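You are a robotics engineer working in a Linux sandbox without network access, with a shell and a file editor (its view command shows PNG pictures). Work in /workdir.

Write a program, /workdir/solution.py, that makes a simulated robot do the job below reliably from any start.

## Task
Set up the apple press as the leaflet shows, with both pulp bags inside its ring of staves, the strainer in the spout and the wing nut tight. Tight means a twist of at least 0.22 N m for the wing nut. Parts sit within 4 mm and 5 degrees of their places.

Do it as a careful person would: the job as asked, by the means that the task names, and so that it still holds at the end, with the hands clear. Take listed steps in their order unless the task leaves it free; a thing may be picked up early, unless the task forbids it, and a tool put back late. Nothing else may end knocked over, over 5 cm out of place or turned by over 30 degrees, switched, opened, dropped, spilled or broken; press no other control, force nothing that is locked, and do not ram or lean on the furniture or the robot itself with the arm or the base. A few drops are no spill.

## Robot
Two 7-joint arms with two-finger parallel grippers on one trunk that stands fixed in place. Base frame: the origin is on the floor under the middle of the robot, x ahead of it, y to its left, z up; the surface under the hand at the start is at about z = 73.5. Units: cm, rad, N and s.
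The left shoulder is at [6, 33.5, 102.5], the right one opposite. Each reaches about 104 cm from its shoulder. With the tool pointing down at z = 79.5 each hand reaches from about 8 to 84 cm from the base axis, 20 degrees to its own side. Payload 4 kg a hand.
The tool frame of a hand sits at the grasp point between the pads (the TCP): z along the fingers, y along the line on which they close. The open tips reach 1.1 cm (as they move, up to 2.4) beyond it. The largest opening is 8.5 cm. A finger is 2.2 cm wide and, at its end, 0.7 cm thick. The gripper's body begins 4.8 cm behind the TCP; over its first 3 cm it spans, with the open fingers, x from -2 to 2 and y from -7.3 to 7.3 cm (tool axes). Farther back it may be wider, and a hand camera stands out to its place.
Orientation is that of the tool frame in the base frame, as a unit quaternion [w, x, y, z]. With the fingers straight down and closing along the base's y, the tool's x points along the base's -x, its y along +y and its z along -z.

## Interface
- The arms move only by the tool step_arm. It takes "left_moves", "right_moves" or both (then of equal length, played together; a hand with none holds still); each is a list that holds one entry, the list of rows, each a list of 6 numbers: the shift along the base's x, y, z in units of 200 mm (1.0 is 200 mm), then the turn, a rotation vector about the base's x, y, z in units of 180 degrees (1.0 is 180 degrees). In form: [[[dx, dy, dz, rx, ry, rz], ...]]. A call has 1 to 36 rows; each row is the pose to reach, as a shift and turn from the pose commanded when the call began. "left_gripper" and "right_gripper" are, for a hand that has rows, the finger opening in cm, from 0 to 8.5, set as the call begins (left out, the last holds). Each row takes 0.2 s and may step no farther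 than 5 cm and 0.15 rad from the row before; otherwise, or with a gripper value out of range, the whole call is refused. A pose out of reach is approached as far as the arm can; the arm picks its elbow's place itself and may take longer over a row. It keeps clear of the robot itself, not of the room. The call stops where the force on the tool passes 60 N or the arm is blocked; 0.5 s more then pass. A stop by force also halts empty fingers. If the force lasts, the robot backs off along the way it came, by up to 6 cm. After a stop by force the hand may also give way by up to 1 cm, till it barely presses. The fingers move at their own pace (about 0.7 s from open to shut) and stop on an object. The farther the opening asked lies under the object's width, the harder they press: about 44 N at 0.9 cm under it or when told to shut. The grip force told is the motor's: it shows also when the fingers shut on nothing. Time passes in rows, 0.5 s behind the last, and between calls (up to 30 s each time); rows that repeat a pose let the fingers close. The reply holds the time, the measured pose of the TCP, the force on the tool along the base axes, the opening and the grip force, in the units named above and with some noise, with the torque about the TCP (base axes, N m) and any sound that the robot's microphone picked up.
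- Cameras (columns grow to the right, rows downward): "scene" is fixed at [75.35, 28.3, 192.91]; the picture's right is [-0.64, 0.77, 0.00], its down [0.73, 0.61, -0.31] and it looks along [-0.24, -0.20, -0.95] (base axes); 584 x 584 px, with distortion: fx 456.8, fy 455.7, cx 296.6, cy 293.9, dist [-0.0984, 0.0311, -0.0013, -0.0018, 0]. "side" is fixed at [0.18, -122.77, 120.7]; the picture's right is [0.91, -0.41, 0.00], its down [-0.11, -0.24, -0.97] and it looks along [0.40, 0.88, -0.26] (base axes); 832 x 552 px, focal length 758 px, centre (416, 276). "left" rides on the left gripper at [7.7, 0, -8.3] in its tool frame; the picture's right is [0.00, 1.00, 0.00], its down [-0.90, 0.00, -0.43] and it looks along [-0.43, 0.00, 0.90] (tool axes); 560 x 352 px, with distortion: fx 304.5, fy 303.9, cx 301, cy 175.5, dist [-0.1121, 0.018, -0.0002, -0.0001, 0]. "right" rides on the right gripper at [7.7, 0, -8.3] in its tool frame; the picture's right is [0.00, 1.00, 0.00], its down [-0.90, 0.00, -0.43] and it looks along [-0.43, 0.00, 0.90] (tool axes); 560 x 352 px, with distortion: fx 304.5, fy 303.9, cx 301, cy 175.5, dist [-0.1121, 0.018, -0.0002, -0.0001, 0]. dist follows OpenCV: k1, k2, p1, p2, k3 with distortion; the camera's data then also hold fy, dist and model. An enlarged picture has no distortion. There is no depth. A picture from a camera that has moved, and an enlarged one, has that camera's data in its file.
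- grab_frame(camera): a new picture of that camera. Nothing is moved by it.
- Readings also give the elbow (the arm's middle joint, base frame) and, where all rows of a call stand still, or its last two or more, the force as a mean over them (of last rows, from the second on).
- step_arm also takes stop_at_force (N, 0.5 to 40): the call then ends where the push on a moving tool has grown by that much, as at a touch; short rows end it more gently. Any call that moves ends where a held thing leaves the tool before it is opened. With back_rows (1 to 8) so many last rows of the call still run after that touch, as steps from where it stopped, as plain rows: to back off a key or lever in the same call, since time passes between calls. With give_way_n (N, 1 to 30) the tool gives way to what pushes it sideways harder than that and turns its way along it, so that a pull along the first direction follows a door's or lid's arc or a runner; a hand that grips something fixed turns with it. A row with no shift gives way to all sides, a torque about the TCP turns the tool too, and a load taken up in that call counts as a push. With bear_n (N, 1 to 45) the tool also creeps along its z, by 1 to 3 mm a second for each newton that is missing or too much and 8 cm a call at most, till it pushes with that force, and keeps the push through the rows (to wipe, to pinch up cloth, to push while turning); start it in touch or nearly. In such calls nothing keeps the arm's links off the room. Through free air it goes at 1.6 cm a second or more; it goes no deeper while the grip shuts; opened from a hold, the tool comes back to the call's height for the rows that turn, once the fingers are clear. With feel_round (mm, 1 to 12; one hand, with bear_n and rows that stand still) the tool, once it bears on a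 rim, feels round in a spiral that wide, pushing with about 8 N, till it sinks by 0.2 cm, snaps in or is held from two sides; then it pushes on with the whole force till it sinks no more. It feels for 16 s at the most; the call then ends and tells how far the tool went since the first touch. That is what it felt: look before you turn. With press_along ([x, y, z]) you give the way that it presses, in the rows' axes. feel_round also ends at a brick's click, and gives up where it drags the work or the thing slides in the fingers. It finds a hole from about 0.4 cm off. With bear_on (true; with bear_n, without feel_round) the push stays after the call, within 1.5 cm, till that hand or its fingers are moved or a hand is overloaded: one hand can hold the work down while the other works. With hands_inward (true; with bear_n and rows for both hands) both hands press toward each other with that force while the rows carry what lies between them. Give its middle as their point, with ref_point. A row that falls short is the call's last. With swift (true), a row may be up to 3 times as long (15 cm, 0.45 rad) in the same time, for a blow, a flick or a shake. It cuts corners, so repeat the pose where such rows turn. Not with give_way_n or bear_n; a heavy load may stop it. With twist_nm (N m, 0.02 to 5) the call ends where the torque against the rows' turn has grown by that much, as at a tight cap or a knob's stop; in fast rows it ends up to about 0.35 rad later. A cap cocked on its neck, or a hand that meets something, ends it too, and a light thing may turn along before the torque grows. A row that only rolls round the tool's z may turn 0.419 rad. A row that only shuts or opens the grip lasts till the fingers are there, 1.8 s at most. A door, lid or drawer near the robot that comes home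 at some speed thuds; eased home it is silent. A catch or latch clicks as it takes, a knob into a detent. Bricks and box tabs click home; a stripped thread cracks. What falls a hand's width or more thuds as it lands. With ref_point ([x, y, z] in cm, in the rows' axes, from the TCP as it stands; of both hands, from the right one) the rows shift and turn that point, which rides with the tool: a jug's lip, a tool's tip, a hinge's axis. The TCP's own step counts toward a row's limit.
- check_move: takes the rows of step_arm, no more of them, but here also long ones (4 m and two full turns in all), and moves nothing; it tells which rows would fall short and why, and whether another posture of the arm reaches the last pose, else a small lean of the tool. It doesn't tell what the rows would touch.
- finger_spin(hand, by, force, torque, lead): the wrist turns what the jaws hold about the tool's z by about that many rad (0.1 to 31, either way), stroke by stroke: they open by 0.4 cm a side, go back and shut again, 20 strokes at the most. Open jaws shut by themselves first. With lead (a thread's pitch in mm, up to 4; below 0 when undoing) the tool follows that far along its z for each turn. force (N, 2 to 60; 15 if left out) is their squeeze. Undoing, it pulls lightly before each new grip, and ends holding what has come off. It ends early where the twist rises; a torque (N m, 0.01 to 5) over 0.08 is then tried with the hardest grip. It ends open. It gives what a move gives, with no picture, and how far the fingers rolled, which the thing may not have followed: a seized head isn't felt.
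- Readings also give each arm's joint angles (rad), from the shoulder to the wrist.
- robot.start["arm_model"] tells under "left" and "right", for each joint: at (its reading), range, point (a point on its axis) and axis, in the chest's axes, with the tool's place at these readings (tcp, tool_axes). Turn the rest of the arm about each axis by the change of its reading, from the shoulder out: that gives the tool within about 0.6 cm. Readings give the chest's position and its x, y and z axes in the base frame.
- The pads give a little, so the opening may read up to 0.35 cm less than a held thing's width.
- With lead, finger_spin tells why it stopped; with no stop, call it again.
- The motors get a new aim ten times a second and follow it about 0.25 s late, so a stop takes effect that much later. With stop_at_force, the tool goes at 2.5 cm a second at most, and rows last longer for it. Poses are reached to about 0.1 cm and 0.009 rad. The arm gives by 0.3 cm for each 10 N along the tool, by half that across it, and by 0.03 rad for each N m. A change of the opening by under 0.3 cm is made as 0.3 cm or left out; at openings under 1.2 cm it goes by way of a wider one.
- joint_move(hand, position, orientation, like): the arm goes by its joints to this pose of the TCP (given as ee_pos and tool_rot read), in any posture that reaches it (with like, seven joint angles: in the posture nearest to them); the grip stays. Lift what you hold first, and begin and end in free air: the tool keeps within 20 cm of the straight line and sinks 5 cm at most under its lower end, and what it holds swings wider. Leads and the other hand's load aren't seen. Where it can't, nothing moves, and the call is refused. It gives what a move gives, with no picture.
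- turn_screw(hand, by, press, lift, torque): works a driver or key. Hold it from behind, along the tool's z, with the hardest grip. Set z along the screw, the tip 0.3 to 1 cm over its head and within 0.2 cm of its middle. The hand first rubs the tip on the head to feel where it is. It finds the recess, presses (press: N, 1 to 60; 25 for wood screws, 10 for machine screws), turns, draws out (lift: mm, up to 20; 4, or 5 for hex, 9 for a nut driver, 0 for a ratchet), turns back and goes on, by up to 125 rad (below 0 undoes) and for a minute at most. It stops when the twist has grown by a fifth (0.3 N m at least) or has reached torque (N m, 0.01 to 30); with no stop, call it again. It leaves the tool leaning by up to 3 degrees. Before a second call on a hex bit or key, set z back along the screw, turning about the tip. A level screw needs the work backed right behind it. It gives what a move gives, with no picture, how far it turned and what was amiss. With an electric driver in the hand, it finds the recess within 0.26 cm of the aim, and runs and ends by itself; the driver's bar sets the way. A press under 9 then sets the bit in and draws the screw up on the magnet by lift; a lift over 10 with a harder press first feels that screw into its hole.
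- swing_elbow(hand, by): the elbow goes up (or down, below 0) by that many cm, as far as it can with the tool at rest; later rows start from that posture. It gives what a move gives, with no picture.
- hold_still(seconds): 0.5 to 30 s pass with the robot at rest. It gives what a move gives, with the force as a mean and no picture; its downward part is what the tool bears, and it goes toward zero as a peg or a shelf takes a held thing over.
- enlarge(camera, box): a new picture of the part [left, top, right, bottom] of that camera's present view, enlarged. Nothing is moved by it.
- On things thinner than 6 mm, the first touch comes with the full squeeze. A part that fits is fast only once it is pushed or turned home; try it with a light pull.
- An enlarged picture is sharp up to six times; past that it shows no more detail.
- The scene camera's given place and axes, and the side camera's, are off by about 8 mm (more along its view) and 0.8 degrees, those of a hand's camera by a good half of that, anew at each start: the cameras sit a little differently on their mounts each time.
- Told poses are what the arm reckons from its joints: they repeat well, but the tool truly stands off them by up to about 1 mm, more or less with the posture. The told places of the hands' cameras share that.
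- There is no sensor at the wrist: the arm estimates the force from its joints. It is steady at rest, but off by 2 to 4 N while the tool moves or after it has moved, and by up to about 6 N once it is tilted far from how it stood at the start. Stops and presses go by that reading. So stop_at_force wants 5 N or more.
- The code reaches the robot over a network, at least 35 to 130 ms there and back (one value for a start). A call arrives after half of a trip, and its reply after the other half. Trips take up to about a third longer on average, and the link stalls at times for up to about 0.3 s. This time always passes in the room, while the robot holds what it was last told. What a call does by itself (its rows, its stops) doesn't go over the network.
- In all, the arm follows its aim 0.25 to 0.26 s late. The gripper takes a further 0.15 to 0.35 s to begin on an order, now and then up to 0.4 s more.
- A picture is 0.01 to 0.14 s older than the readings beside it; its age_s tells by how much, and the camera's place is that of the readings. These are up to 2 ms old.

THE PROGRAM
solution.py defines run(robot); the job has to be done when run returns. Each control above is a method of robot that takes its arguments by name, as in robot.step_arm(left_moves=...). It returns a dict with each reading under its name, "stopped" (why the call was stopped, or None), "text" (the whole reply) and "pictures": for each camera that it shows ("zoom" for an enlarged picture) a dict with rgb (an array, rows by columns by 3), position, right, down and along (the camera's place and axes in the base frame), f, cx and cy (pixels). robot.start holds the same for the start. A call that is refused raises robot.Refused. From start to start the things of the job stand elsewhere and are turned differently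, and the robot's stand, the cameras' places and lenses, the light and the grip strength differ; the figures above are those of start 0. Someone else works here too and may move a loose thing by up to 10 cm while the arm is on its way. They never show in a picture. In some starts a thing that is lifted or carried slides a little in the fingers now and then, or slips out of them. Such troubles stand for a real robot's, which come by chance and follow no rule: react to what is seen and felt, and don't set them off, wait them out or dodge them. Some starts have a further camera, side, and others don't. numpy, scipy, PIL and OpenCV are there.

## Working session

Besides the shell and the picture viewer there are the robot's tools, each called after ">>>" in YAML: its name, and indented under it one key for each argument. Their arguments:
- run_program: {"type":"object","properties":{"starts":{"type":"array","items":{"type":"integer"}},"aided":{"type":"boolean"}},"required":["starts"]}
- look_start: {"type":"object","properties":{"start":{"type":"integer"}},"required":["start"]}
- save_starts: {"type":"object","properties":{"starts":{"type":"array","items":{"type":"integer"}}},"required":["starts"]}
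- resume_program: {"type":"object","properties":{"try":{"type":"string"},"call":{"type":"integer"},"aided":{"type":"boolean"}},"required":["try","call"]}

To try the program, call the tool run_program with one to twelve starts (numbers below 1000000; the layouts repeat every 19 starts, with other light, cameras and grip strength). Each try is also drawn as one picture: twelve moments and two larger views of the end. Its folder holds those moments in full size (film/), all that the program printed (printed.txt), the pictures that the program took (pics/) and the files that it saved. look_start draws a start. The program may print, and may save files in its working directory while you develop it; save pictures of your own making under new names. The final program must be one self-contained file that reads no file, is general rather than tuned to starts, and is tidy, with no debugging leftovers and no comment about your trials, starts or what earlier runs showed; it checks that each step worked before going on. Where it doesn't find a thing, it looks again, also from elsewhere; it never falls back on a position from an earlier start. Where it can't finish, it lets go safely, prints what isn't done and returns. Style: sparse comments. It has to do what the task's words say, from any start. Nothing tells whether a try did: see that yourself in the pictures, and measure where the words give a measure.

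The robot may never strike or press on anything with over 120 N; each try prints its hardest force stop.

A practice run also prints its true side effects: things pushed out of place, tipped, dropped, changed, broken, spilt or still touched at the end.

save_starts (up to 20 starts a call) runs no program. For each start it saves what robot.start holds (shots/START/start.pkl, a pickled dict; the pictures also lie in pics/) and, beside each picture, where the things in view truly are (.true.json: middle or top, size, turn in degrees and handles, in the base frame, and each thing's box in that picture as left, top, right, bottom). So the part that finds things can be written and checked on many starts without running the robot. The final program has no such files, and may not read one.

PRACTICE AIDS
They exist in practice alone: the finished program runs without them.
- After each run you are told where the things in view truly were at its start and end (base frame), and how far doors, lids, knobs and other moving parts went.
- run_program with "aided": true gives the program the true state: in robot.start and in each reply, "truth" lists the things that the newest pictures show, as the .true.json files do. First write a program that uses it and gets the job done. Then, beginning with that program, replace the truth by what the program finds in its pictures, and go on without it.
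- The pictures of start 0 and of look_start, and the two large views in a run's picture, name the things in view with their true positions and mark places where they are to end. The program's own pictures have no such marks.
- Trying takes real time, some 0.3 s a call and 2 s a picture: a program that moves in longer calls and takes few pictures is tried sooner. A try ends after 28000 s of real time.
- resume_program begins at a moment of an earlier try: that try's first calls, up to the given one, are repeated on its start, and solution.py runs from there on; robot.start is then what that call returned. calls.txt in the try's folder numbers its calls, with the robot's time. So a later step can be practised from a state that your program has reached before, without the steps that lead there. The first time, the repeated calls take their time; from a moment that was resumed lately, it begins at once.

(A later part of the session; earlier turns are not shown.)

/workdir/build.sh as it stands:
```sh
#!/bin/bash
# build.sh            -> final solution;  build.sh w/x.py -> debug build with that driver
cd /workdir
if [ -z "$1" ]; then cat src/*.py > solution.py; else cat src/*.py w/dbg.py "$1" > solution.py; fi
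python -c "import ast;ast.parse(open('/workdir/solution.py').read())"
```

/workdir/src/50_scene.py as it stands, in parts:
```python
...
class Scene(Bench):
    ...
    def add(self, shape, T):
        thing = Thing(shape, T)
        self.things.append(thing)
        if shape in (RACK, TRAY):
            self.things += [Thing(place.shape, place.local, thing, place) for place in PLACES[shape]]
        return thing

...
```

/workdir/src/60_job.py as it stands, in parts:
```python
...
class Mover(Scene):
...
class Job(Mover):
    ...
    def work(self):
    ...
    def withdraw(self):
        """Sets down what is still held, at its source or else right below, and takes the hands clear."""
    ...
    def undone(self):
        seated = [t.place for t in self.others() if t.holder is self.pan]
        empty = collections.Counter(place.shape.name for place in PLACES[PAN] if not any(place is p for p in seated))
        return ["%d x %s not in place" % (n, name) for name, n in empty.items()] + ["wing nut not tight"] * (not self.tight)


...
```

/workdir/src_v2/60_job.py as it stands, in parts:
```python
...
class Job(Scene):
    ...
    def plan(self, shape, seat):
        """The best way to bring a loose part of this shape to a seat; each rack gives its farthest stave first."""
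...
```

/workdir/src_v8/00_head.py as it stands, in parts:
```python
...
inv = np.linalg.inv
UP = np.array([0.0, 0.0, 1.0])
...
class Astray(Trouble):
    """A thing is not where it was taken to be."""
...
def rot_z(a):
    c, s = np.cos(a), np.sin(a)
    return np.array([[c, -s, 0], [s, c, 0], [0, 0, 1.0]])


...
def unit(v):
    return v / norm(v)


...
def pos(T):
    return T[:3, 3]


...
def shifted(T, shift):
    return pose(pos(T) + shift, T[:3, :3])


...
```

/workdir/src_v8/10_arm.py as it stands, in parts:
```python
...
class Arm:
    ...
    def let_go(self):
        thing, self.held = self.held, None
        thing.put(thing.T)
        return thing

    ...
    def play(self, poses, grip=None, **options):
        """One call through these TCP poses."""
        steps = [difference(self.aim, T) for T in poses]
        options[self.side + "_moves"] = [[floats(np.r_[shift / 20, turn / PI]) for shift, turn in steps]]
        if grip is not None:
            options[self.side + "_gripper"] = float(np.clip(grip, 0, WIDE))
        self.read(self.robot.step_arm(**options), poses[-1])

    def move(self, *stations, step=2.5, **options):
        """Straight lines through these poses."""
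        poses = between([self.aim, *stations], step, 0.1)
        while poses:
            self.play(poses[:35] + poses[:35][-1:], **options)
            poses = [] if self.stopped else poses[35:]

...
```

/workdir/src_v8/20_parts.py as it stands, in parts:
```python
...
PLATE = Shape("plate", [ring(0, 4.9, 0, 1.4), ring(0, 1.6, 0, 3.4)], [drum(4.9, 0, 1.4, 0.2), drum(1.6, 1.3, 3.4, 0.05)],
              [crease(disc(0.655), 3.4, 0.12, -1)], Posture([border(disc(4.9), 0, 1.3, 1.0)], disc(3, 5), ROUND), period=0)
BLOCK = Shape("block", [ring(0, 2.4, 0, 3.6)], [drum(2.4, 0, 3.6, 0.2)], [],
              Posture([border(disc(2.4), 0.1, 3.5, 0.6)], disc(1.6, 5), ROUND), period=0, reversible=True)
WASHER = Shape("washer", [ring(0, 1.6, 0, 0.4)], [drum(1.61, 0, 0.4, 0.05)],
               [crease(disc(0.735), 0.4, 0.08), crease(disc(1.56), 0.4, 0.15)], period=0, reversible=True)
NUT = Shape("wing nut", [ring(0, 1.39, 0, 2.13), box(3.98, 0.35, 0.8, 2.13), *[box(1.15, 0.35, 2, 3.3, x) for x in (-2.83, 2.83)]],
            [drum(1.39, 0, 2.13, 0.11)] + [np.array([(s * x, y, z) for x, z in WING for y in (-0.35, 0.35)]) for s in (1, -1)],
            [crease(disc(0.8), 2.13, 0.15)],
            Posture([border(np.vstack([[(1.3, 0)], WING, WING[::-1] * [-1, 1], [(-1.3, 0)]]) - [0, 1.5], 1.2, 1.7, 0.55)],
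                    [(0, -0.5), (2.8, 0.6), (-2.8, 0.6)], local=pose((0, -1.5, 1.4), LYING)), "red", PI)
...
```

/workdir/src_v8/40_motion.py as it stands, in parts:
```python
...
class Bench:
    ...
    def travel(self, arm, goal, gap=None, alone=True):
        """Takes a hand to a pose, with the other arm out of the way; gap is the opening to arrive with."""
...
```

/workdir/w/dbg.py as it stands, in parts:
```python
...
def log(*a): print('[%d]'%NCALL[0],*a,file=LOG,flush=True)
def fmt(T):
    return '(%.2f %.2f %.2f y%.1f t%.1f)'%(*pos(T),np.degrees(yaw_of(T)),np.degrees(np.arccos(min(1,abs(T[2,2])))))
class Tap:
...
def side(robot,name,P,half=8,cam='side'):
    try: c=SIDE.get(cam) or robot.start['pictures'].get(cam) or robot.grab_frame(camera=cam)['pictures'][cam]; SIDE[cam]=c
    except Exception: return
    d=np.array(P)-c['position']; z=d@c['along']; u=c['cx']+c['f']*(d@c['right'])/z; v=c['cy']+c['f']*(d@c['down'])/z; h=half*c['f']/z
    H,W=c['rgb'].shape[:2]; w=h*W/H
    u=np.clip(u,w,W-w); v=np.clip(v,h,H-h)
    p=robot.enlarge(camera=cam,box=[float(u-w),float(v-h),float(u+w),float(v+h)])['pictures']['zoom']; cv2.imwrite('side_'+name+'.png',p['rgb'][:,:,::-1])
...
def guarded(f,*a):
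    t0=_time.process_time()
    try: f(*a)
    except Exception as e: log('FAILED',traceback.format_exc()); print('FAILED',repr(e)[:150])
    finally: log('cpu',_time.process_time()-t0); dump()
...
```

View /workdir/w/a.png

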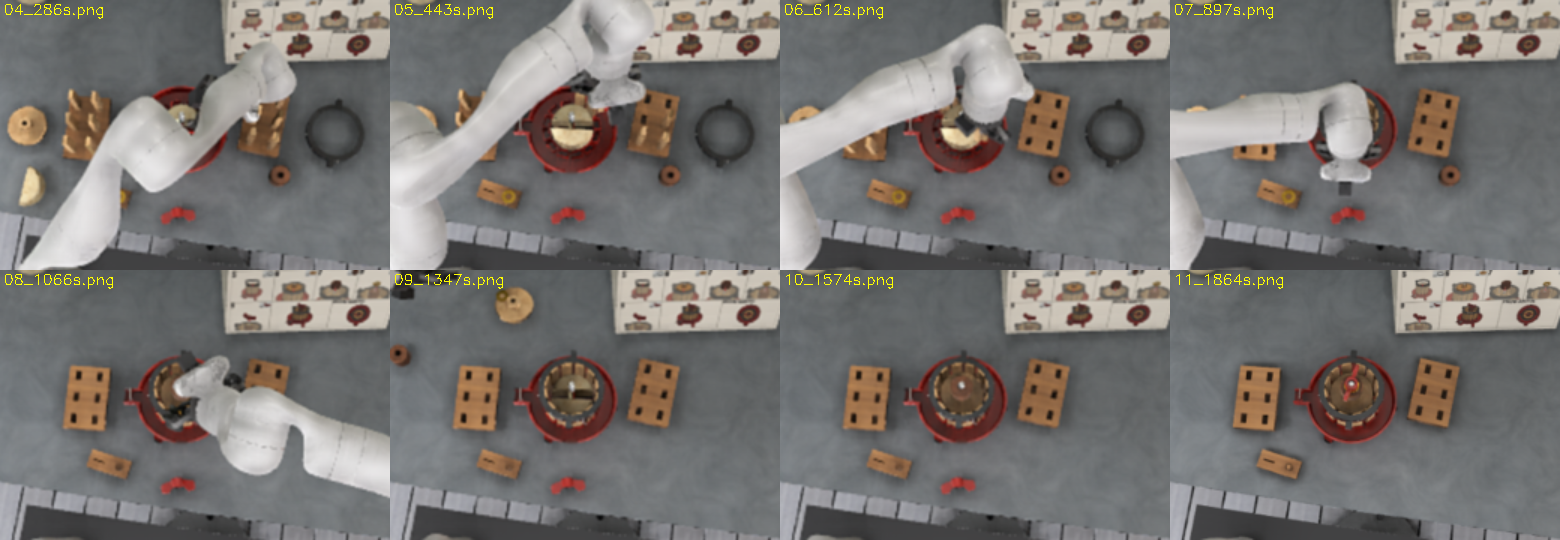

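```bash
cd /workdir/w; cp -r ../src ../src_v9; cat > e16.py <<'EOF'
DROPPED=set(); RNG=[None]; RES=[]
_sd=Mover.set_down
def sd(j,a,grasp,site,shaken,anyhow=False):
    t=a.held; rng=RNG[0]
    if id(t) not in DROPPED and site.holder is j.pan:
        DROPPED.add(id(t))
        if rng.random()<{WASHER:.7,NUT:1,BLOCK:.4,PLATE:.3}.get(t.shape,0):
            above=shifted(site.T,(site.slack+site.rise)*UP)@inv(t.local); j.travel(a,above)
            way=rot_z(rng.normal()*.9)@unit((pos(j.plan.start.T)-pos(site.T))*[1,1,0]); r=rng.uniform(1.2,5.5)
            a.move(shifted(above,(r+2)*way))
            a.held=None; a.play([a.aim]*2+[shifted(above,(r+1-k)*way) for k in range(3)],grip=min(8.5,a.gap+1.)); a.held=t
            log('DROP',t.shape.name,fmt(t.T)); RES.append(t.shape.name[:5]); raise Astray(a.let_go(),'dropped')
    _sd(j,a,grasp,site,shaken,anyhow)
Mover.set_down=sd
def print(*a,**k): log('PRINT',*a)
def go(j):
    RNG[0]=np.random.default_rng(int(abs(j.robot.start['left_ee_pos'][0]*1000+j.robot.start['right_ee_pos'][1]*100))+SEED)
    why=''
    try: j.work()
    except (Hopeless,*j.troubles) as e: why=str(e)
    j.withdraw(); builtins.print(NCALL[0],' '.join(RES),why,j.undone() or 'done'); side(j.robot,'end',pos(j.pan.T)+11*UP,12,'scene')
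SEED=0
def run(robot): guarded(lambda: go(Job(Tap(robot))))
EOF
cd ..; ./build.sh w/e16.py
```

```text
(no output)
```

>>> run_program:
  starts: [139,140,141,143,145,146,148,149,131,135]
  aided: true

```text
start 139: the program crashed; ended at 7 s after 1 calls; force stops 0; side effects: none; picture: runs/041_start139/film.png
truly, at the start (base frame, cm): apple press pan middle [52.3, 3.2, 83.4], turned -83.0 degrees; beech stave middle [55.6, 26.5, 79.6], turned -11.0 degrees; beech stave middle [60.9, 25.5, 79.6], turned -11.0 degrees; beech stave middle [66.2, 24.5, 79.6], turned -11.0 degrees; beech stave middle [54.7, 21.4, 79.6], turned -11.0 degrees; beech stave middle [60.0, 20.4, 79.6], turned -11.0 degrees; beech stave middle [65.3, 19.4, 79.6], turned -11.0 degrees; beech stave middle [50.0, -16.8, 79.6], turned 7.0 degrees; beech stave middle [55.3, -16.1, 79.6], turned 7.0 degrees; beech stave middle [60.7, -15.4, 79.6], turned 7.0 degrees; beech stave middle [50.7, -22.0, 79.6], turned 7.0 degrees; beech stave middle [56.0, -21.3, 79.6], turned 7.0 degrees; beech stave middle [61.4, -20.6, 79.6], turned 7.0 degrees; apple pulp bag middle [28.4, 5.1, 76.5], turned 126.0 degrees; apple pulp bag middle [34.7, 40.2, 76.5], turned 25.0 degrees; spout strainer middle [36.5, 29.6, 75.8], turned -97.0 degrees
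truly, at the end (base frame, cm): apple press pan middle [52.3, 3.2, 83.4], turned -83.0 degrees; beech stave middle [55.6, 26.5, 79.6], turned -11.0 degrees; beech stave middle [60.9, 25.5, 79.6], turned -11.0 degrees; beech stave middle [66.2, 24.5, 79.6], turned -11.0 degrees; beech stave middle [54.7, 21.4, 79.6], turned -11.0 degrees; beech stave middle [60.0, 20.4, 79.6], turned -11.0 degrees; beech stave middle [65.3, 19.4, 79.6], turned -11.0 degrees; beech stave middle [50.0, -16.8, 79.6], turned 7.0 degrees; beech stave middle [55.3, -16.1, 79.6], turned 7.0 degrees; beech stave middle [60.7, -15.4, 79.6], turned 7.0 degrees; beech stave middle [50.7, -22.0, 79.6], turned 7.0 degrees; beech stave middle [56.0, -21.3, 79.6], turned 7.0 degrees; beech stave middle [61.4, -20.6, 79.6], turned 7.0 degrees; apple pulp bag middle [28.4, 5.1, 76.5], turned 126.0 degrees; apple pulp bag middle [34.7, 40.2, 76.5], turned 25.0 degrees; spout strainer middle [36.5, 29.6, 75.8], turned -97.0 degrees
ile "solution.py", line 1969, in log
    def log(*a): print('[%d]'%NCALL[0],*a,file=LOG,flush=True)
                 ~~~~~^^^^^^^^^^^^^^^^^^^^^^^^^^^^^^^^^^^^^^^^
  File "solution.py", line 2105, in print
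    def print(*a,**k): log('PRINT',*a)
                       ~~~^^^^^^^^^^^^
  File "solution.py", line 1969, in log
    def log(*a): print('[%d]'%NCALL[0],*a,file=LOG,flush=True)
                 ~~~~~^^^^^^^^^^^^^^^^^^^^^^^^^^^^^^^^^^^^^^^^
  File "solution.py", line 2105, in print
    def print(*a,**k): log('PRINT',*a)
                       ~~~^^^^^^^^^^^^
  File "solution.py", line 1969, in log
    def log(*a): print('[%d]'%NCALL[0],*a,file=LOG,flush=True)
                 ~~~~~^^^^^^^^^^^^^^^^^^^^^^^^^^^^^^^^^^^^^^^^
  File "solution.py", line 2105, in print
    def print(*a,**k): log('PRINT',*a)
                       ~~~^^^^^^^^^^^^
  File "solution.py", line 1969, in log
    def log(*a): print('[%d]'%NCALL[0],*a,file=LOG,flush=True)
                 ~~~~~^^^^^^^^^^^^^^^^^^^^^^^^^^^^^^^^^^^^^^^^
  File "solution.py", line 2105, in print
    def print(*a,**k): log('PRINT',*a)
                       ~~~^^^^^^^^^^^^
  File "solution.py", line 1969, in log
    def log(*a): print('[%d]'%NCALL[0],*a,file=LOG,flush=True)
                 ~~~~~^^^^^^^^^^^^^^^^^^^^^^^^^^^^^^^^^^^^^^^^
  File "solution.py", line 2105, in print
    def print(*a,**k): log('PRINT',*a)
                       ~~~^^^^^^^^^^^^
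  File "solution.py", line 1969, in log
    def log(*a): print('[%d]'%NCALL[0],*a,file=LOG,flush=True)
                 ~~~~~^^^^^^^^^^^^^^^^^^^^^^^^^^^^^^^^^^^^^^^^
  File "solution.py", line 2105, in print
    def print(*a,**k): log('PRINT',*a)
                       ~~~^^^^^^^^^^^^
  File "solution.py", line 1969, in log
    def log(*a): print('[%d]'%NCALL[0],*a,file=LOG,flush=True)
                 ~~~~~^^^^^^^^^^^^^^^^^^^^^^^^^^^^^^^^^^^^^^^^
  File "solution.py", line 2105, in print
    def print(*a,**k): log('PRINT',*a)
                       ~~~^^^^^^^^^^^^
  File "solution.py", line 1969, in log
    def log(*a): print('[%d]'%NCALL[0],*a,file=LOG,flush=True)
                 ~~~~~^^^^^^^^^^^^^^^^^^^^^^^^^^^^^^^^^^^^^^^^
  File "solution.py", line 2105, in print
    def print(*a,**k): log('PRINT',*a)
                       ~~~^^^^^^^^^^^^
  File "solution.py", line 1969, in log
    def log(*a): print('[%d]'%NCALL[0],*a,file=LOG,flush=True)
                 ~~~~~^^^^^^^^^^^^^^^^^^^^^^^^^^^^^^^^^^^^^^^^
RecursionError: maximum recursion depth exceeded

start 140: the program crashed; ended at 7 s after 1 calls; force stops 0; side effects: none; picture: runs/041_start140/film.png
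truly, at the start (base frame, cm): apple press pan middle [67.5, 2.8, 83.4], turned -95.0 degrees; beech stave middle [67.7, 33.7, 79.6], turned -21.0 degrees; beech stave middle [72.7, 31.8, 79.6], turned -21.0 degrees; beech stave middle [77.7, 29.8, 79.6], turned -21.0 degrees; beech stave middle [65.8, 28.9, 79.6], turned -21.0 degrees; beech stave middle [70.8, 26.9, 79.6], turned -21.0 degrees; beech stave middle [75.8, 24.9, 79.6], turned -21.0 degrees; beech stave middle [64.2, -15.3, 79.6], turned -2.0 degrees; beech stave middle [69.6, -15.5, 79.6], turned -2.0 degrees; beech stave middle [75.0, -15.7, 79.6], turned -2.0 degrees; beech stave middle [64.0, -20.5, 79.6], turned -2.0 degrees; beech stave middle [69.4, -20.7, 79.6], turned -2.0 degrees; beech stave middle [74.8, -20.9, 79.6], turned -2.0 degrees; apple pulp bag middle [51.0, 37.1, 76.5], turned 95.0 degrees; apple pulp bag middle [56.8, 50.6, 76.5], turned -44.0 degrees; spout strainer middle [49.9, 21.2, 75.8], turned -96.0 degrees
truly, at the end (base frame, cm): apple press pan middle [67.5, 2.8, 83.4], turned -95.0 degrees; beech stave middle [67.7, 33.7, 79.6], turned -21.0 degrees; beech stave middle [72.7, 31.8, 79.6], turned -21.0 degrees; beech stave middle [77.7, 29.8, 79.6], turned -21.0 degrees; beech stave middle [65.8, 28.9, 79.6], turned -21.0 degrees; beech stave middle [70.8, 26.9, 79.6], turned -21.0 degrees; beech stave middle [75.8, 24.9, 79.6], turned -21.0 degrees; beech stave middle [64.2, -15.3, 79.6], turned -2.0 degrees; beech stave middle [69.6, -15.5, 79.6], turned -2.0 degrees; beech stave middle [75.0, -15.7, 79.6], turned -2.0 degrees; beech stave middle [64.0, -20.5, 79.6], turned -2.0 degrees; beech stave middle [69.4, -20.7, 79.6], turned -2.0 degrees; beech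 stave middle [74.8, -20.9, 79.6], turned -2.0 degrees; apple pulp bag middle [51.0, 37.1, 76.5], turned 95.0 degrees; apple pulp bag middle [56.8, 50.6, 76.5], turned -44.0 degrees; spout strainer middle [49.9, 21.2, 75.8], turned -96.0 degrees
ile "solution.py", line 1969, in log
    def log(*a): print('[%d]'%NCALL[0],*a,file=LOG,flush=True)
                 ~~~~~^^^^^^^^^^^^^^^^^^^^^^^^^^^^^^^^^^^^^^^^
  File "solution.py", line 2105, in print
    def print(*a,**k): log('PRINT',*a)
                       ~~~^^^^^^^^^^^^
  File "solution.py", line 1969, in log
    def log(*a): print('[%d]'%NCALL[0],*a,file=LOG,flush=True)
                 ~~~~~^^^^^^^^^^^^^^^^^^^^^^^^^^^^^^^^^^^^^^^^
  File "solution.py", line 2105, in print
    def print(*a,**k): log('PRINT',*a)
                       ~~~^^^^^^^^^^^^
  File "solution.py", line 1969, in log
    def log(*a): print('[%d]'%NCALL[0],*a,file=LOG,flush=True)
                 ~~~~~^^^^^^^^^^^^^^^^^^^^^^^^^^^^^^^^^^^^^^^^
  File "solution.py", line 2105, in print
    def print(*a,**k): log('PRINT',*a)
                       ~~~^^^^^^^^^^^^
  File "solution.py", line 1969, in log
    def log(*a): print('[%d]'%NCALL[0],*a,file=LOG,flush=True)
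                 ~~~~~^^^^^^^^^^^^^^^^^^^^^^^^^^^^^^^^^^^^^^^^
  File "solution.py", line 2105, in print
    def print(*a,**k): log('PRINT',*a)
                       ~~~^^^^^^^^^^^^
  File "solution.py", line 1969, in log
    def log(*a): print('[%d]'%NCALL[0],*a,file=LOG,flush=True)
                 ~~~~~^^^^^^^^^^^^^^^^^^^^^^^^^^^^^^^^^^^^^^^^
  File "solution.py", line 2105, in print
    def print(*a,**k): log('PRINT',*a)
                       ~~~^^^^^^^^^^^^
  File "solution.py", line 1969, in log
    def log(*a): print('[%d]'%NCALL[0],*a,file=LOG,flush=True)
                 ~~~~~^^^^^^^^^^^^^^^^^^^^^^^^^^^^^^^^^^^^^^^^
  File "solution.py", line 2105, in print
    def print(*a,**k): log('PRINT',*a)
                       ~~~^^^^^^^^^^^^
  File "solution.py", line 1969, in log
    def log(*a): print('[%d]'%NCALL[0],*a,file=LOG,flush=True)
                 ~~~~~^^^^^^^^^^^^^^^^^^^^^^^^^^^^^^^^^^^^^^^^
  File "solution.py", line 2105, in print
    def print(*a,**k): log('PRINT',*a)
                       ~~~^^^^^^^^^^^^
  File "solution.py", line 1969, in log
    def log(*a): print('[%d]'%NCALL[0],*a,file=LOG,flush=True)
                 ~~~~~^^^^^^^^^^^^^^^^^^^^^^^^^^^^^^^^^^^^^^^^
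  File "solution.py", line 2105, in print
    def print(*a,**k): log('PRINT',*a)
                       ~~~^^^^^^^^^^^^
  File "solution.py", line 1969, in log
    def log(*a): print('[%d]'%NCALL[0],*a,file=LOG,flush=True)
                 ~~~~~^^^^^^^^^^^^^^^^^^^^^^^^^^^^^^^^^^^^^^^^
RecursionError: maximum recursion depth exceeded

start 141: the program crashed; ended at 7 s after 1 calls; force stops 0; side effects: none; picture: runs/041_start141/film.png
truly, at the start (base frame, cm): apple press pan middle [54.7, 4.0, 83.4], turned -94.0 degrees; beech stave middle [44.0, 25.5, 79.6], turned -5.0 degrees; beech stave middle [49.4, 25.1, 79.6], turned -5.0 degrees; beech stave middle [54.8, 24.7, 79.6], turned -5.0 degrees; beech stave middle [43.6, 20.4, 79.6], turned -5.0 degrees; beech stave middle [49.0, 19.9, 79.6], turned -5.0 degrees; beech stave middle [54.4, 19.5, 79.6], turned -5.0 degrees; beech stave middle [41.2, -18.3, 79.6], turned 8.0 degrees; beech stave middle [46.5, -17.6, 79.6], turned 8.0 degrees; beech stave middle [51.9, -16.8, 79.6], turned 8.0 degrees; beech stave middle [41.9, -23.5, 79.6], turned 8.0 degrees; beech stave middle [47.3, -22.7, 79.6], turned 8.0 degrees; beech stave middle [52.6, -21.9, 79.6], turned 8.0 degrees; apple pulp bag middle [75.5, 32.0, 76.5], turned 71.0 degrees; apple pulp bag middle [40.1, 45.5, 76.5], turned -20.0 degrees; spout strainer middle [33.3, 21.7, 75.8], turned -96.0 degrees
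truly, at the end (base frame, cm): apple press pan middle [54.7, 4.0, 83.4], turned -94.0 degrees; beech stave middle [44.0, 25.5, 79.6], turned -5.0 degrees; beech stave middle [49.4, 25.1, 79.6], turned -5.0 degrees; beech stave middle [54.8, 24.7, 79.6], turned -5.0 degrees; beech stave middle [43.6, 20.4, 79.6], turned -5.0 degrees; beech stave middle [49.0, 19.9, 79.6], turned -5.0 degrees; beech stave middle [54.4, 19.5, 79.6], turned -5.0 degrees; beech stave middle [41.2, -18.3, 79.6], turned 8.0 degrees; beech stave middle [46.5, -17.6, 79.6], turned 8.0 degrees; beech stave middle [51.9, -16.8, 79.6], turned 8.0 degrees; beech stave middle [41.9, -23.5, 79.6], turned 8.0 degrees; beech stave middle [47.3, -22.7, 79.6], turned 8.0 degrees; beech stave middle [52.6, -21.9, 79.6], turned 8.0 degrees; apple pulp bag middle [75.5, 32.0, 76.5], turned 71.0 degrees; apple pulp bag middle [40.1, 45.5, 76.5], turned -20.0 degrees; spout strainer middle [33.3, 21.7, 75.8], turned -96.0 degrees
ile "solution.py", line 1969, in log
    def log(*a): print('[%d]'%NCALL[0],*a,file=LOG,flush=True)
                 ~~~~~^^^^^^^^^^^^^^^^^^^^^^^^^^^^^^^^^^^^^^^^
  File "solution.py", line 2105, in print
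    def print(*a,**k): log('PRINT',*a)
                       ~~~^^^^^^^^^^^^
  File "solution.py", line 1969, in log
    def log(*a): print('[%d]'%NCALL[0],*a,file=LOG,flush=True)
                 ~~~~~^^^^^^^^^^^^^^^^^^^^^^^^^^^^^^^^^^^^^^^^
  File "solution.py", line 2105, in print
    def print(*a,**k): log('PRINT',*a)
                       ~~~^^^^^^^^^^^^
  File "solution.py", line 1969, in log
    def log(*a): print('[%d]'%NCALL[0],*a,file=LOG,flush=True)
                 ~~~~~^^^^^^^^^^^^^^^^^^^^^^^^^^^^^^^^^^^^^^^^
  File "solution.py", line 2105, in print
    def print(*a,**k): log('PRINT',*a)
                       ~~~^^^^^^^^^^^^
  File "solution.py", line 1969, in log
    def log(*a): print('[%d]'%NCALL[0],*a,file=LOG,flush=True)
                 ~~~~~^^^^^^^^^^^^^^^^^^^^^^^^^^^^^^^^^^^^^^^^
  File "solution.py", line 2105, in print
    def print(*a,**k): log('PRINT',*a)
                       ~~~^^^^^^^^^^^^
  File "solution.py", line 1969, in log
    def log(*a): print('[%d]'%NCALL[0],*a,file=LOG,flush=True)
                 ~~~~~^^^^^^^^^^^^^^^^^^^^^^^^^^^^^^^^^^^^^^^^
  File "solution.py", line 2105, in print
    def print(*a,**k): log('PRINT',*a)
                       ~~~^^^^^^^^^^^^
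  File "solution.py", line 1969, in log
    def log(*a): print('[%d]'%NCALL[0],*a,file=LOG,flush=True)
                 ~~~~~^^^^^^^^^^^^^^^^^^^^^^^^^^^^^^^^^^^^^^^^
  File "solution.py", line 2105, in print
    def print(*a,**k): log('PRINT',*a)
                       ~~~^^^^^^^^^^^^
  File "solution.py", line 1969, in log
    def log(*a): print('[%d]'%NCALL[0],*a,file=LOG,flush=True)
                 ~~~~~^^^^^^^^^^^^^^^^^^^^^^^^^^^^^^^^^^^^^^^^
  File "solution.py", line 2105, in print
    def print(*a,**k): log('PRINT',*a)
                       ~~~^^^^^^^^^^^^
  File "solution.py", line 1969, in log
    def log(*a): print('[%d]'%NCALL[0],*a,file=LOG,flush=True)
                 ~~~~~^^^^^^^^^^^^^^^^^^^^^^^^^^^^^^^^^^^^^^^^
  File "solution.py", line 2105, in print
    def print(*a,**k): log('PRINT',*a)
                       ~~~^^^^^^^^^^^^
  File "solution.py", line 1969, in log
    def log(*a): print('[%d]'%NCALL[0],*a,file=LOG,flush=True)
                 ~~~~~^^^^^^^^^^^^^^^^^^^^^^^^^^^^^^^^^^^^^^^^
RecursionError: maximum recursion depth exceeded

start 143: the program crashed; ended at 7 s after 1 calls; force stops 0; side effects: none; picture: runs/041_start143/film.png
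truly, at the start (base frame, cm): apple press pan middle [51.0, 9.9, 83.4], turned -96.0 degrees; beech stave middle [44.8, 36.7, 79.6], turned 2.0 degrees; beech stave middle [50.2, 36.9, 79.6], turned 2.0 degrees; beech stave middle [55.6, 37.0, 79.6], turned 2.0 degrees; beech stave middle [44.9, 31.5, 79.6], turned 2.0 degrees; beech stave middle [50.3, 31.7, 79.6], turned 2.0 degrees; beech stave middle [55.7, 31.8, 79.6], turned 2.0 degrees; beech stave middle [48.6, -9.4, 79.6], turned -1.0 degrees; beech stave middle [54.0, -9.5, 79.6], turned -1.0 degrees; beech stave middle [59.4, -9.5, 79.6], turned -1.0 degrees; beech stave middle [48.5, -14.6, 79.6], turned -1.0 degrees; beech stave middle [53.9, -14.7, 79.6], turned -1.0 degrees; beech stave middle [59.3, -14.7, 79.6], turned -1.0 degrees; apple pulp bag middle [34.4, 46.6, 76.5], turned -125.0 degrees; apple pulp bag middle [40.0, 58.5, 76.5], turned -162.0 degrees; spout strainer middle [35.7, 35.5, 75.8], turned -85.0 degrees
truly, at the end (base frame, cm): apple press pan middle [51.0, 9.9, 83.4], turned -96.0 degrees; beech stave middle [44.8, 36.7, 79.6], turned 2.0 degrees; beech stave middle [50.2, 36.9, 79.6], turned 2.0 degrees; beech stave middle [55.6, 37.0, 79.6], turned 2.0 degrees; beech stave middle [44.9, 31.5, 79.6], turned 2.0 degrees; beech stave middle [50.3, 31.7, 79.6], turned 2.0 degrees; beech stave middle [55.7, 31.8, 79.6], turned 2.0 degrees; beech stave middle [48.6, -9.4, 79.6], turned -1.0 degrees; beech stave middle [54.0, -9.5, 79.6], turned -1.0 degrees; beech stave middle [59.4, -9.5, 79.6], turned -1.0 degrees; beech stave middle [48.5, -14.6, 79.6], turned -1.0 degrees; beech stave middle [53.9, -14.7, 79.6], turned -1.0 degrees; beech stave middle [59.3, -14.7,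 79.6], turned -1.0 degrees; apple pulp bag middle [34.4, 46.6, 76.5], turned -125.0 degrees; apple pulp bag middle [40.0, 58.5, 76.5], turned -162.0 degrees; spout strainer middle [35.7, 35.5, 75.8], turned -85.0 degrees
ile "solution.py", line 1969, in log
    def log(*a): print('[%d]'%NCALL[0],*a,file=LOG,flush=True)
                 ~~~~~^^^^^^^^^^^^^^^^^^^^^^^^^^^^^^^^^^^^^^^^
  File "solution.py", line 2105, in print
    def print(*a,**k): log('PRINT',*a)
                       ~~~^^^^^^^^^^^^
  File "solution.py", line 1969, in log
    def log(*a): print('[%d]'%NCALL[0],*a,file=LOG,flush=True)
                 ~~~~~^^^^^^^^^^^^^^^^^^^^^^^^^^^^^^^^^^^^^^^^
  File "solution.py", line 2105, in print
    def print(*a,**k): log('PRINT',*a)
                       ~~~^^^^^^^^^^^^
  File "solution.py", line 1969, in log
    def log(*a): print('[%d]'%NCALL[0],*a,file=LOG,flush=True)
                 ~~~~~^^^^^^^^^^^^^^^^^^^^^^^^^^^^^^^^^^^^^^^^
  File "solution.py", line 2105, in print
    def print(*a,**k): log('PRINT',*a)
                       ~~~^^^^^^^^^^^^
  File "solution.py", line 1969, in log
    def log(*a): print('[%d]'%NCALL[0],*a,file=LOG,flush=True)
                 ~~~~~^^^^^^^^^^^^^^^^^^^^^^^^^^^^^^^^^^^^^^^^
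  File "solution.py", line 2105, in print
    def print(*a,**k): log('PRINT',*a)
                       ~~~^^^^^^^^^^^^
  File "solution.py", line 1969, in log
    def log(*a): print('[%d]'%NCALL[0],*a,file=LOG,flush=True)
                 ~~~~~^^^^^^^^^^^^^^^^^^^^^^^^^^^^^^^^^^^^^^^^
  File "solution.py", line 2105, in print
    def print(*a,**k): log('PRINT',*a)
                       ~~~^^^^^^^^^^^^
  File "solution.py", line 1969, in log
    def log(*a): print('[%d]'%NCALL[0],*a,file=LOG,flush=True)
                 ~~~~~^^^^^^^^^^^^^^^^^^^^^^^^^^^^^^^^^^^^^^^^
  File "solution.py", line 2105, in print
    def print(*a,**k): log('PRINT',*a)
                       ~~~^^^^^^^^^^^^
  File "solution.py", line 1969, in log
    def log(*a): print('[%d]'%NCALL[0],*a,file=LOG,flush=True)
                 ~~~~~^^^^^^^^^^^^^^^^^^^^^^^^^^^^^^^^^^^^^^^^
  File "solution.py", line 2105, in print
    def print(*a,**k): log('PRINT',*a)
                       ~~~^^^^^^^^^^^^
  File "solution.py", line 1969, in log
    def log(*a): print('[%d]'%NCALL[0],*a,file=LOG,flush=True)
                 ~~~~~^^^^^^^^^^^^^^^^^^^^^^^^^^^^^^^^^^^^^^^^
  File "solution.py", line 2105, in print
    def print(*a,**k): log('PRINT',*a)
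                       ~~~^^^^^^^^^^^^
  File "solution.py", line 1969, in log
    def log(*a): print('[%d]'%NCALL[0],*a,file=LOG,flush=True)
                 ~~~~~^^^^^^^^^^^^^^^^^^^^^^^^^^^^^^^^^^^^^^^^
RecursionError: maximum recursion depth exceeded

start 145: the program crashed; ended at 4 s after 1 calls; force stops 0; side effects: none; picture: runs/041_start145/film.png
truly, at the start (base frame, cm): apple press pan middle [55.9, -0.7, 83.4], turned -82.0 degrees; beech stave middle [53.1, 24.0, 79.6], turned -11.0 degrees; beech stave middle [58.4, 22.9, 79.6], turned -11.0 degrees; beech stave middle [63.7, 21.8, 79.6], turned -11.0 degrees; beech stave middle [52.1, 18.9, 79.6], turned -11.0 degrees; beech stave middle [57.4, 17.8, 79.6], turned -11.0 degrees; beech stave middle [62.7, 16.7, 79.6], turned -11.0 degrees; beech stave middle [49.5, -18.2, 79.6], turned 3.0 degrees; beech stave middle [54.9, -17.9, 79.6], turned 3.0 degrees; beech stave middle [60.3, -17.6, 79.6], turned 3.0 degrees; beech stave middle [49.7, -23.4, 79.6], turned 3.0 degrees; beech stave middle [55.1, -23.1, 79.6], turned 3.0 degrees; beech stave middle [60.5, -22.8, 79.6], turned 3.0 degrees; apple pulp bag middle [42.0, 32.4, 76.5], turned -152.0 degrees; apple pulp bag middle [39.9, 51.1, 76.5], turned 66.0 degrees; spout strainer middle [39.2, 22.3, 75.8], turned -92.0 degrees
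truly, at the end (base frame, cm): apple press pan middle [55.9, -0.7, 83.4], turned -82.0 degrees; beech stave middle [53.1, 24.0, 79.6], turned -11.0 degrees; beech stave middle [58.4, 22.9, 79.6], turned -11.0 degrees; beech stave middle [63.7, 21.8, 79.6], turned -11.0 degrees; beech stave middle [52.1, 18.9, 79.6], turned -11.0 degrees; beech stave middle [57.4, 17.8, 79.6], turned -11.0 degrees; beech stave middle [62.7, 16.7, 79.6], turned -11.0 degrees; beech stave middle [49.5, -18.2, 79.6], turned 3.0 degrees; beech stave middle [54.9, -17.9, 79.6], turned 3.0 degrees; beech stave middle [60.3, -17.6, 79.6], turned 3.0 degrees; beech stave middle [49.7, -23.4, 79.6], turned 3.0 degrees; beech stave middle [55.1, -23.1, 79.6], turned 3.0 degrees; beech stave middle [60.5, -22.8, 79.6], turned 3.0 degrees; apple pulp bag middle [42.0, 32.4, 76.5], turned -152.0 degrees; apple pulp bag middle [39.9, 51.1, 76.5], turned 66.0 degrees; spout strainer middle [39.2, 22.3, 75.8], turned -92.0 degrees
ile "solution.py", line 1969, in log
    def log(*a): print('[%d]'%NCALL[0],*a,file=LOG,flush=True)
                 ~~~~~^^^^^^^^^^^^^^^^^^^^^^^^^^^^^^^^^^^^^^^^
  File "solution.py", line 2105, in print
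    def print(*a,**k): log('PRINT',*a)
                       ~~~^^^^^^^^^^^^
  File "solution.py", line 1969, in log
    def log(*a): print('[%d]'%NCALL[0],*a,file=LOG,flush=True)
                 ~~~~~^^^^^^^^^^^^^^^^^^^^^^^^^^^^^^^^^^^^^^^^
  File "solution.py", line 2105, in print
    def print(*a,**k): log('PRINT',*a)
                       ~~~^^^^^^^^^^^^
  File "solution.py", line 1969, in log
    def log(*a): print('[%d]'%NCALL[0],*a,file=LOG,flush=True)
                 ~~~~~^^^^^^^^^^^^^^^^^^^^^^^^^^^^^^^^^^^^^^^^
  File "solution.py", line 2105, in print
    def print(*a,**k): log('PRINT',*a)
                       ~~~^^^^^^^^^^^^
  File "solution.py", line 1969, in log
    def log(*a): print('[%d]'%NCALL[0],*a,file=LOG,flush=True)
                 ~~~~~^^^^^^^^^^^^^^^^^^^^^^^^^^^^^^^^^^^^^^^^
  File "solution.py", line 2105, in print
    def print(*a,**k): log('PRINT',*a)
                       ~~~^^^^^^^^^^^^
  File "solution.py", line 1969, in log
    def log(*a): print('[%d]'%NCALL[0],*a,file=LOG,flush=True)
                 ~~~~~^^^^^^^^^^^^^^^^^^^^^^^^^^^^^^^^^^^^^^^^
  File "solution.py", line 2105, in print
    def print(*a,**k): log('PRINT',*a)
                       ~~~^^^^^^^^^^^^
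  File "solution.py", line 1969, in log
    def log(*a): print('[%d]'%NCALL[0],*a,file=LOG,flush=True)
                 ~~~~~^^^^^^^^^^^^^^^^^^^^^^^^^^^^^^^^^^^^^^^^
  File "solution.py", line 2105, in print
    def print(*a,**k): log('PRINT',*a)
                       ~~~^^^^^^^^^^^^
  File "solution.py", line 1969, in log
    def log(*a): print('[%d]'%NCALL[0],*a,file=LOG,flush=True)
                 ~~~~~^^^^^^^^^^^^^^^^^^^^^^^^^^^^^^^^^^^^^^^^
  File "solution.py", line 2105, in print
    def print(*a,**k): log('PRINT',*a)
                       ~~~^^^^^^^^^^^^
  File "solution.py", line 1969, in log
    def log(*a): print('[%d]'%NCALL[0],*a,file=LOG,flush=True)
                 ~~~~~^^^^^^^^^^^^^^^^^^^^^^^^^^^^^^^^^^^^^^^^
  File "solution.py", line 2105, in print
    def print(*a,**k): log('PRINT',*a)
                       ~~~^^^^^^^^^^^^
  File "solution.py", line 1969, in log
    def log(*a): print('[%d]'%NCALL[0],*a,file=LOG,flush=True)
                 ~~~~~^^^^^^^^^^^^^^^^^^^^^^^^^^^^^^^^^^^^^^^^
RecursionError: maximum recursion depth exceeded

start 146: the program crashed; ended at 7 s after 1 calls; force stops 0; side effects: none; picture: runs/041_start146/film.png
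truly, at the start (base frame, cm): apple press pan middle [64.4, 13.7, 83.4], turned -92.0 degrees; beech stave middle [59.3, 34.9, 79.6], turned 11.0 degrees; beech stave middle [64.6, 35.9, 79.6], turned 11.0 degrees; beech stave middle [69.9, 37.0, 79.6], turned 11.0 degrees; beech stave middle [60.3, 29.8, 79.6], turned 11.0 degrees; beech stave middle [65.6, 30.8, 79.6], turned 11.0 degrees; beech stave middle [70.9, 31.9, 79.6], turned 11.0 degrees; beech stave middle [60.7, -3.1, 79.6], turned -18.0 degrees; beech stave middle [65.8, -4.8, 79.6], turned -18.0 degrees; beech stave middle [71.0, -6.4, 79.6], turned -18.0 degrees; beech stave middle [59.1, -8.1, 79.6], turned -18.0 degrees; beech stave middle [64.2, -9.7, 79.6], turned -18.0 degrees; beech stave middle [69.4, -11.4, 79.6], turned -18.0 degrees; apple pulp bag middle [44.5, 45.7, 76.5], turned -31.0 degrees; apple pulp bag middle [45.7, 58.8, 76.5], turned -105.0 degrees; spout strainer middle [43.2, 30.6, 75.8], turned -116.0 degrees
truly, at the end (base frame, cm): apple press pan middle [64.4, 13.7, 83.4], turned -92.0 degrees; beech stave middle [59.3, 34.9, 79.6], turned 11.0 degrees; beech stave middle [64.6, 35.9, 79.6], turned 11.0 degrees; beech stave middle [69.9, 37.0, 79.6], turned 11.0 degrees; beech stave middle [60.3, 29.8, 79.6], turned 11.0 degrees; beech stave middle [65.6, 30.8, 79.6], turned 11.0 degrees; beech stave middle [70.9, 31.9, 79.6], turned 11.0 degrees; beech stave middle [60.7, -3.1, 79.6], turned -18.0 degrees; beech stave middle [65.8, -4.8, 79.6], turned -18.0 degrees; beech stave middle [71.0, -6.4, 79.6], turned -18.0 degrees; beech stave middle [59.1, -8.1, 79.6], turned -18.0 degrees; beech stave middle [64.2, -9.7, 79.6], turned -18.0 degrees; beech stave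 middle [69.4, -11.4, 79.6], turned -18.0 degrees; apple pulp bag middle [44.5, 45.7, 76.5], turned -31.0 degrees; apple pulp bag middle [45.7, 58.8, 76.5], turned -105.0 degrees; spout strainer middle [43.2, 30.6, 75.8], turned -116.0 degrees
ile "solution.py", line 1969, in log
    def log(*a): print('[%d]'%NCALL[0],*a,file=LOG,flush=True)
                 ~~~~~^^^^^^^^^^^^^^^^^^^^^^^^^^^^^^^^^^^^^^^^
  File "solution.py", line 2105, in print
    def print(*a,**k): log('PRINT',*a)
                       ~~~^^^^^^^^^^^^
  File "solution.py", line 1969, in log
    def log(*a): print('[%d]'%NCALL[0],*a,file=LOG,flush=True)
                 ~~~~~^^^^^^^^^^^^^^^^^^^^^^^^^^^^^^^^^^^^^^^^
  File "solution.py", line 2105, in print
    def print(*a,**k): log('PRINT',*a)
                       ~~~^^^^^^^^^^^^
  File "solution.py", line 1969, in log
    def log(*a): print('[%d]'%NCALL[0],*a,file=LOG,flush=True)
                 ~~~~~^^^^^^^^^^^^^^^^^^^^^^^^^^^^^^^^^^^^^^^^
  File "solution.py", line 2105, in print
    def print(*a,**k): log('PRINT',*a)
                       ~~~^^^^^^^^^^^^
  File "solution.py", line 1969, in log
    def log(*a): print('[%d]'%NCALL[0],*a,file=LOG,flush=True)
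                 ~~~~~^^^^^^^^^^^^^^^^^^^^^^^^^^^^^^^^^^^^^^^^
  File "solution.py", line 2105, in print
    def print(*a,**k): log('PRINT',*a)
                       ~~~^^^^^^^^^^^^
  File "solution.py", line 1969, in log
    def log(*a): print('[%d]'%NCALL[0],*a,file=LOG,flush=True)
                 ~~~~~^^^^^^^^^^^^^^^^^^^^^^^^^^^^^^^^^^^^^^^^
  File "solution.py", line 2105, in print
    def print(*a,**k): log('PRINT',*a)
                       ~~~^^^^^^^^^^^^
  File "solution.py", line 1969, in log
    def log(*a): print('[%d]'%NCALL[0],*a,file=LOG,flush=True)
                 ~~~~~^^^^^^^^^^^^^^^^^^^^^^^^^^^^^^^^^^^^^^^^
  File "solution.py", line 2105, in print
    def print(*a,**k): log('PRINT',*a)
                       ~~~^^^^^^^^^^^^
  File "solution.py", line 1969, in log
    def log(*a): print('[%d]'%NCALL[0],*a,file=LOG,flush=True)
                 ~~~~~^^^^^^^^^^^^^^^^^^^^^^^^^^^^^^^^^^^^^^^^
  File "solution.py", line 2105, in print
    def print(*a,**k): log('PRINT',*a)
                       ~~~^^^^^^^^^^^^
  File "solution.py", line 1969, in log
    def log(*a): print('[%d]'%NCALL[0],*a,file=LOG,flush=True)
                 ~~~~~^^^^^^^^^^^^^^^^^^^^^^^^^^^^^^^^^^^^^^^^
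  File "solution.py", line 2105, in print
    def print(*a,**k): log('PRINT',*a)
                       ~~~^^^^^^^^^^^^
  File "solution.py", line 1969, in log
    def log(*a): print('[%d]'%NCALL[0],*a,file=LOG,flush=True)
                 ~~~~~^^^^^^^^^^^^^^^^^^^^^^^^^^^^^^^^^^^^^^^^
RecursionError: maximum recursion depth exceeded

start 148: the program crashed; ended at 8 s after 1 calls; force stops 0; side effects: none; picture: runs/041_start148/film.png
truly, at the start (base frame, cm): apple press pan middle [63.2, 16.7, 83.4], turned -96.0 degrees; beech stave middle [54.5, 38.5, 79.6], turned -1.0 degrees; beech stave middle [59.9, 38.4, 79.6], turned -1.0 degrees; beech stave middle [65.3, 38.4, 79.6], turned -1.0 degrees; beech stave middle [54.4, 33.3, 79.6], turned -1.0 degrees; beech stave middle [59.8, 33.2, 79.6], turned -1.0 degrees; beech stave middle [65.2, 33.2, 79.6], turned -1.0 degrees; beech stave middle [50.0, -6.4, 79.6], turned 31.0 degrees; beech stave middle [54.6, -3.7, 79.6], turned 31.0 degrees; beech stave middle [59.3, -0.9, 79.6], turned 31.0 degrees; beech stave middle [52.6, -10.9, 79.6], turned 31.0 degrees; beech stave middle [57.3, -8.1, 79.6], turned 31.0 degrees; beech stave middle [61.9, -5.4, 79.6], turned 31.0 degrees; apple pulp bag middle [46.4, 51.9, 76.5], turned -156.0 degrees; apple pulp bag middle [54.9, 62.2, 76.5], turned -180.0 degrees; spout strainer middle [43.5, 38.8, 75.8], turned -79.0 degrees
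truly, at the end (base frame, cm): apple press pan middle [63.2, 16.7, 83.4], turned -96.0 degrees; beech stave middle [54.5, 38.5, 79.6], turned -1.0 degrees; beech stave middle [59.9, 38.4, 79.6], turned -1.0 degrees; beech stave middle [65.3, 38.4, 79.6], turned -1.0 degrees; beech stave middle [54.4, 33.3, 79.6], turned -1.0 degrees; beech stave middle [59.8, 33.2, 79.6], turned -1.0 degrees; beech stave middle [65.2, 33.2, 79.6], turned -1.0 degrees; beech stave middle [50.0, -6.4, 79.6], turned 31.0 degrees; beech stave middle [54.6, -3.7, 79.6], turned 31.0 degrees; beech stave middle [59.3, -0.9, 79.6], turned 31.0 degrees; beech stave middle [52.6, -10.9, 79.6], turned 31.0 degrees; beech stave middle [57.3, -8.1, 79.6], turned 31.0 degrees; beech stave middle [61.9, -5.4, 79.6], turned 31.0 degrees; apple pulp bag middle [46.4, 51.9, 76.5], turned -156.0 degrees; apple pulp bag middle [54.9, 62.2, 76.5], turned -180.0 degrees; spout strainer middle [43.5, 38.8, 75.8], turned -79.0 degrees
ile "solution.py", line 1969, in log
    def log(*a): print('[%d]'%NCALL[0],*a,file=LOG,flush=True)
                 ~~~~~^^^^^^^^^^^^^^^^^^^^^^^^^^^^^^^^^^^^^^^^
  File "solution.py", line 2105, in print
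    def print(*a,**k): log('PRINT',*a)
                       ~~~^^^^^^^^^^^^
  File "solution.py", line 1969, in log
    def log(*a): print('[%d]'%NCALL[0],*a,file=LOG,flush=True)
                 ~~~~~^^^^^^^^^^^^^^^^^^^^^^^^^^^^^^^^^^^^^^^^
  File "solution.py", line 2105, in print
    def print(*a,**k): log('PRINT',*a)
                       ~~~^^^^^^^^^^^^
  File "solution.py", line 1969, in log
    def log(*a): print('[%d]'%NCALL[0],*a,file=LOG,flush=True)
                 ~~~~~^^^^^^^^^^^^^^^^^^^^^^^^^^^^^^^^^^^^^^^^
  File "solution.py", line 2105, in print
    def print(*a,**k): log('PRINT',*a)
                       ~~~^^^^^^^^^^^^
  File "solution.py", line 1969, in log
    def log(*a): print('[%d]'%NCALL[0],*a,file=LOG,flush=True)
                 ~~~~~^^^^^^^^^^^^^^^^^^^^^^^^^^^^^^^^^^^^^^^^
  File "solution.py", line 2105, in print
    def print(*a,**k): log('PRINT',*a)
                       ~~~^^^^^^^^^^^^
  File "solution.py", line 1969, in log
    def log(*a): print('[%d]'%NCALL[0],*a,file=LOG,flush=True)
                 ~~~~~^^^^^^^^^^^^^^^^^^^^^^^^^^^^^^^^^^^^^^^^
  File "solution.py", line 2105, in print
    def print(*a,**k): log('PRINT',*a)
                       ~~~^^^^^^^^^^^^
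  File "solution.py", line 1969, in log
    def log(*a): print('[%d]'%NCALL[0],*a,file=LOG,flush=True)
                 ~~~~~^^^^^^^^^^^^^^^^^^^^^^^^^^^^^^^^^^^^^^^^
  File "solution.py", line 2105, in print
    def print(*a,**k): log('PRINT',*a)
                       ~~~^^^^^^^^^^^^
  File "solution.py", line 1969, in log
    def log(*a): print('[%d]'%NCALL[0],*a,file=LOG,flush=True)
                 ~~~~~^^^^^^^^^^^^^^^^^^^^^^^^^^^^^^^^^^^^^^^^
  File "solution.py", line 2105, in print
    def print(*a,**k): log('PRINT',*a)
                       ~~~^^^^^^^^^^^^
  File "solution.py", line 1969, in log
    def log(*a): print('[%d]'%NCALL[0],*a,file=LOG,flush=True)
                 ~~~~~^^^^^^^^^^^^^^^^^^^^^^^^^^^^^^^^^^^^^^^^
  File "solution.py", line 2105, in print
    def print(*a,**k): log('PRINT',*a)
                       ~~~^^^^^^^^^^^^
  File "solution.py", line 1969, in log
    def log(*a): print('[%d]'%NCALL[0],*a,file=LOG,flush=True)
                 ~~~~~^^^^^^^^^^^^^^^^^^^^^^^^^^^^^^^^^^^^^^^^
RecursionError: maximum recursion depth exceeded

start 149: the program crashed; ended at 8 s after 1 calls; force stops 0; side effects: none; picture: runs/041_start149/film.png
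truly, at the start (base frame, cm): apple press pan middle [65.0, 12.9, 83.4], turned -85.0 degrees; beech stave middle [60.4, 37.7, 79.6], turned -8.0 degrees; beech stave middle [65.7, 36.9, 79.6], turned -8.0 degrees; beech stave middle [71.1, 36.1, 79.6], turned -8.0 degrees; beech stave middle [59.6, 32.5, 79.6], turned -8.0 degrees; beech stave middle [65.0, 31.8, 79.6], turned -8.0 degrees; beech stave middle [70.3, 31.0, 79.6], turned -8.0 degrees; beech stave middle [59.4, -4.1, 79.6], turned -4.0 degrees; beech stave middle [64.7, -4.4, 79.6], turned -4.0 degrees; beech stave middle [70.1, -4.8, 79.6], turned -4.0 degrees; beech stave middle [59.0, -9.3, 79.6], turned -4.0 degrees; beech stave middle [64.4, -9.6, 79.6], turned -4.0 degrees; beech stave middle [69.8, -10.0, 79.6], turned -4.0 degrees; apple pulp bag middle [57.1, 56.8, 76.5], turned 71.0 degrees; apple pulp bag middle [42.0, 49.3, 76.5], turned 131.0 degrees; spout strainer middle [51.4, 36.6, 75.8], turned -90.0 degrees
truly, at the end (base frame, cm): apple press pan middle [65.0, 12.9, 83.4], turned -85.0 degrees; beech stave middle [60.4, 37.7, 79.6], turned -8.0 degrees; beech stave middle [65.7, 36.9, 79.6], turned -8.0 degrees; beech stave middle [71.1, 36.1, 79.6], turned -8.0 degrees; beech stave middle [59.6, 32.5, 79.6], turned -8.0 degrees; beech stave middle [65.0, 31.8, 79.6], turned -8.0 degrees; beech stave middle [70.3, 31.0, 79.6], turned -8.0 degrees; beech stave middle [59.4, -4.1, 79.6], turned -4.0 degrees; beech stave middle [64.7, -4.4, 79.6], turned -4.0 degrees; beech stave middle [70.1, -4.8, 79.6], turned -4.0 degrees; beech stave middle [59.0, -9.3, 79.6], turned -4.0 degrees; beech stave middle [64.4, -9.6, 79.6], turned -4.0 degrees; beech stave middle [69.8,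 -10.0, 79.6], turned -4.0 degrees; apple pulp bag middle [57.1, 56.8, 76.5], turned 71.0 degrees; apple pulp bag middle [42.0, 49.3, 76.5], turned 131.0 degrees; spout strainer middle [51.4, 36.6, 75.8], turned -90.0 degrees
ile "solution.py", line 1969, in log
    def log(*a): print('[%d]'%NCALL[0],*a,file=LOG,flush=True)
                 ~~~~~^^^^^^^^^^^^^^^^^^^^^^^^^^^^^^^^^^^^^^^^
  File "solution.py", line 2105, in print
    def print(*a,**k): log('PRINT',*a)
                       ~~~^^^^^^^^^^^^
  File "solution.py", line 1969, in log
    def log(*a): print('[%d]'%NCALL[0],*a,file=LOG,flush=True)
                 ~~~~~^^^^^^^^^^^^^^^^^^^^^^^^^^^^^^^^^^^^^^^^
  File "solution.py", line 2105, in print
    def print(*a,**k): log('PRINT',*a)
                       ~~~^^^^^^^^^^^^
  File "solution.py", line 1969, in log
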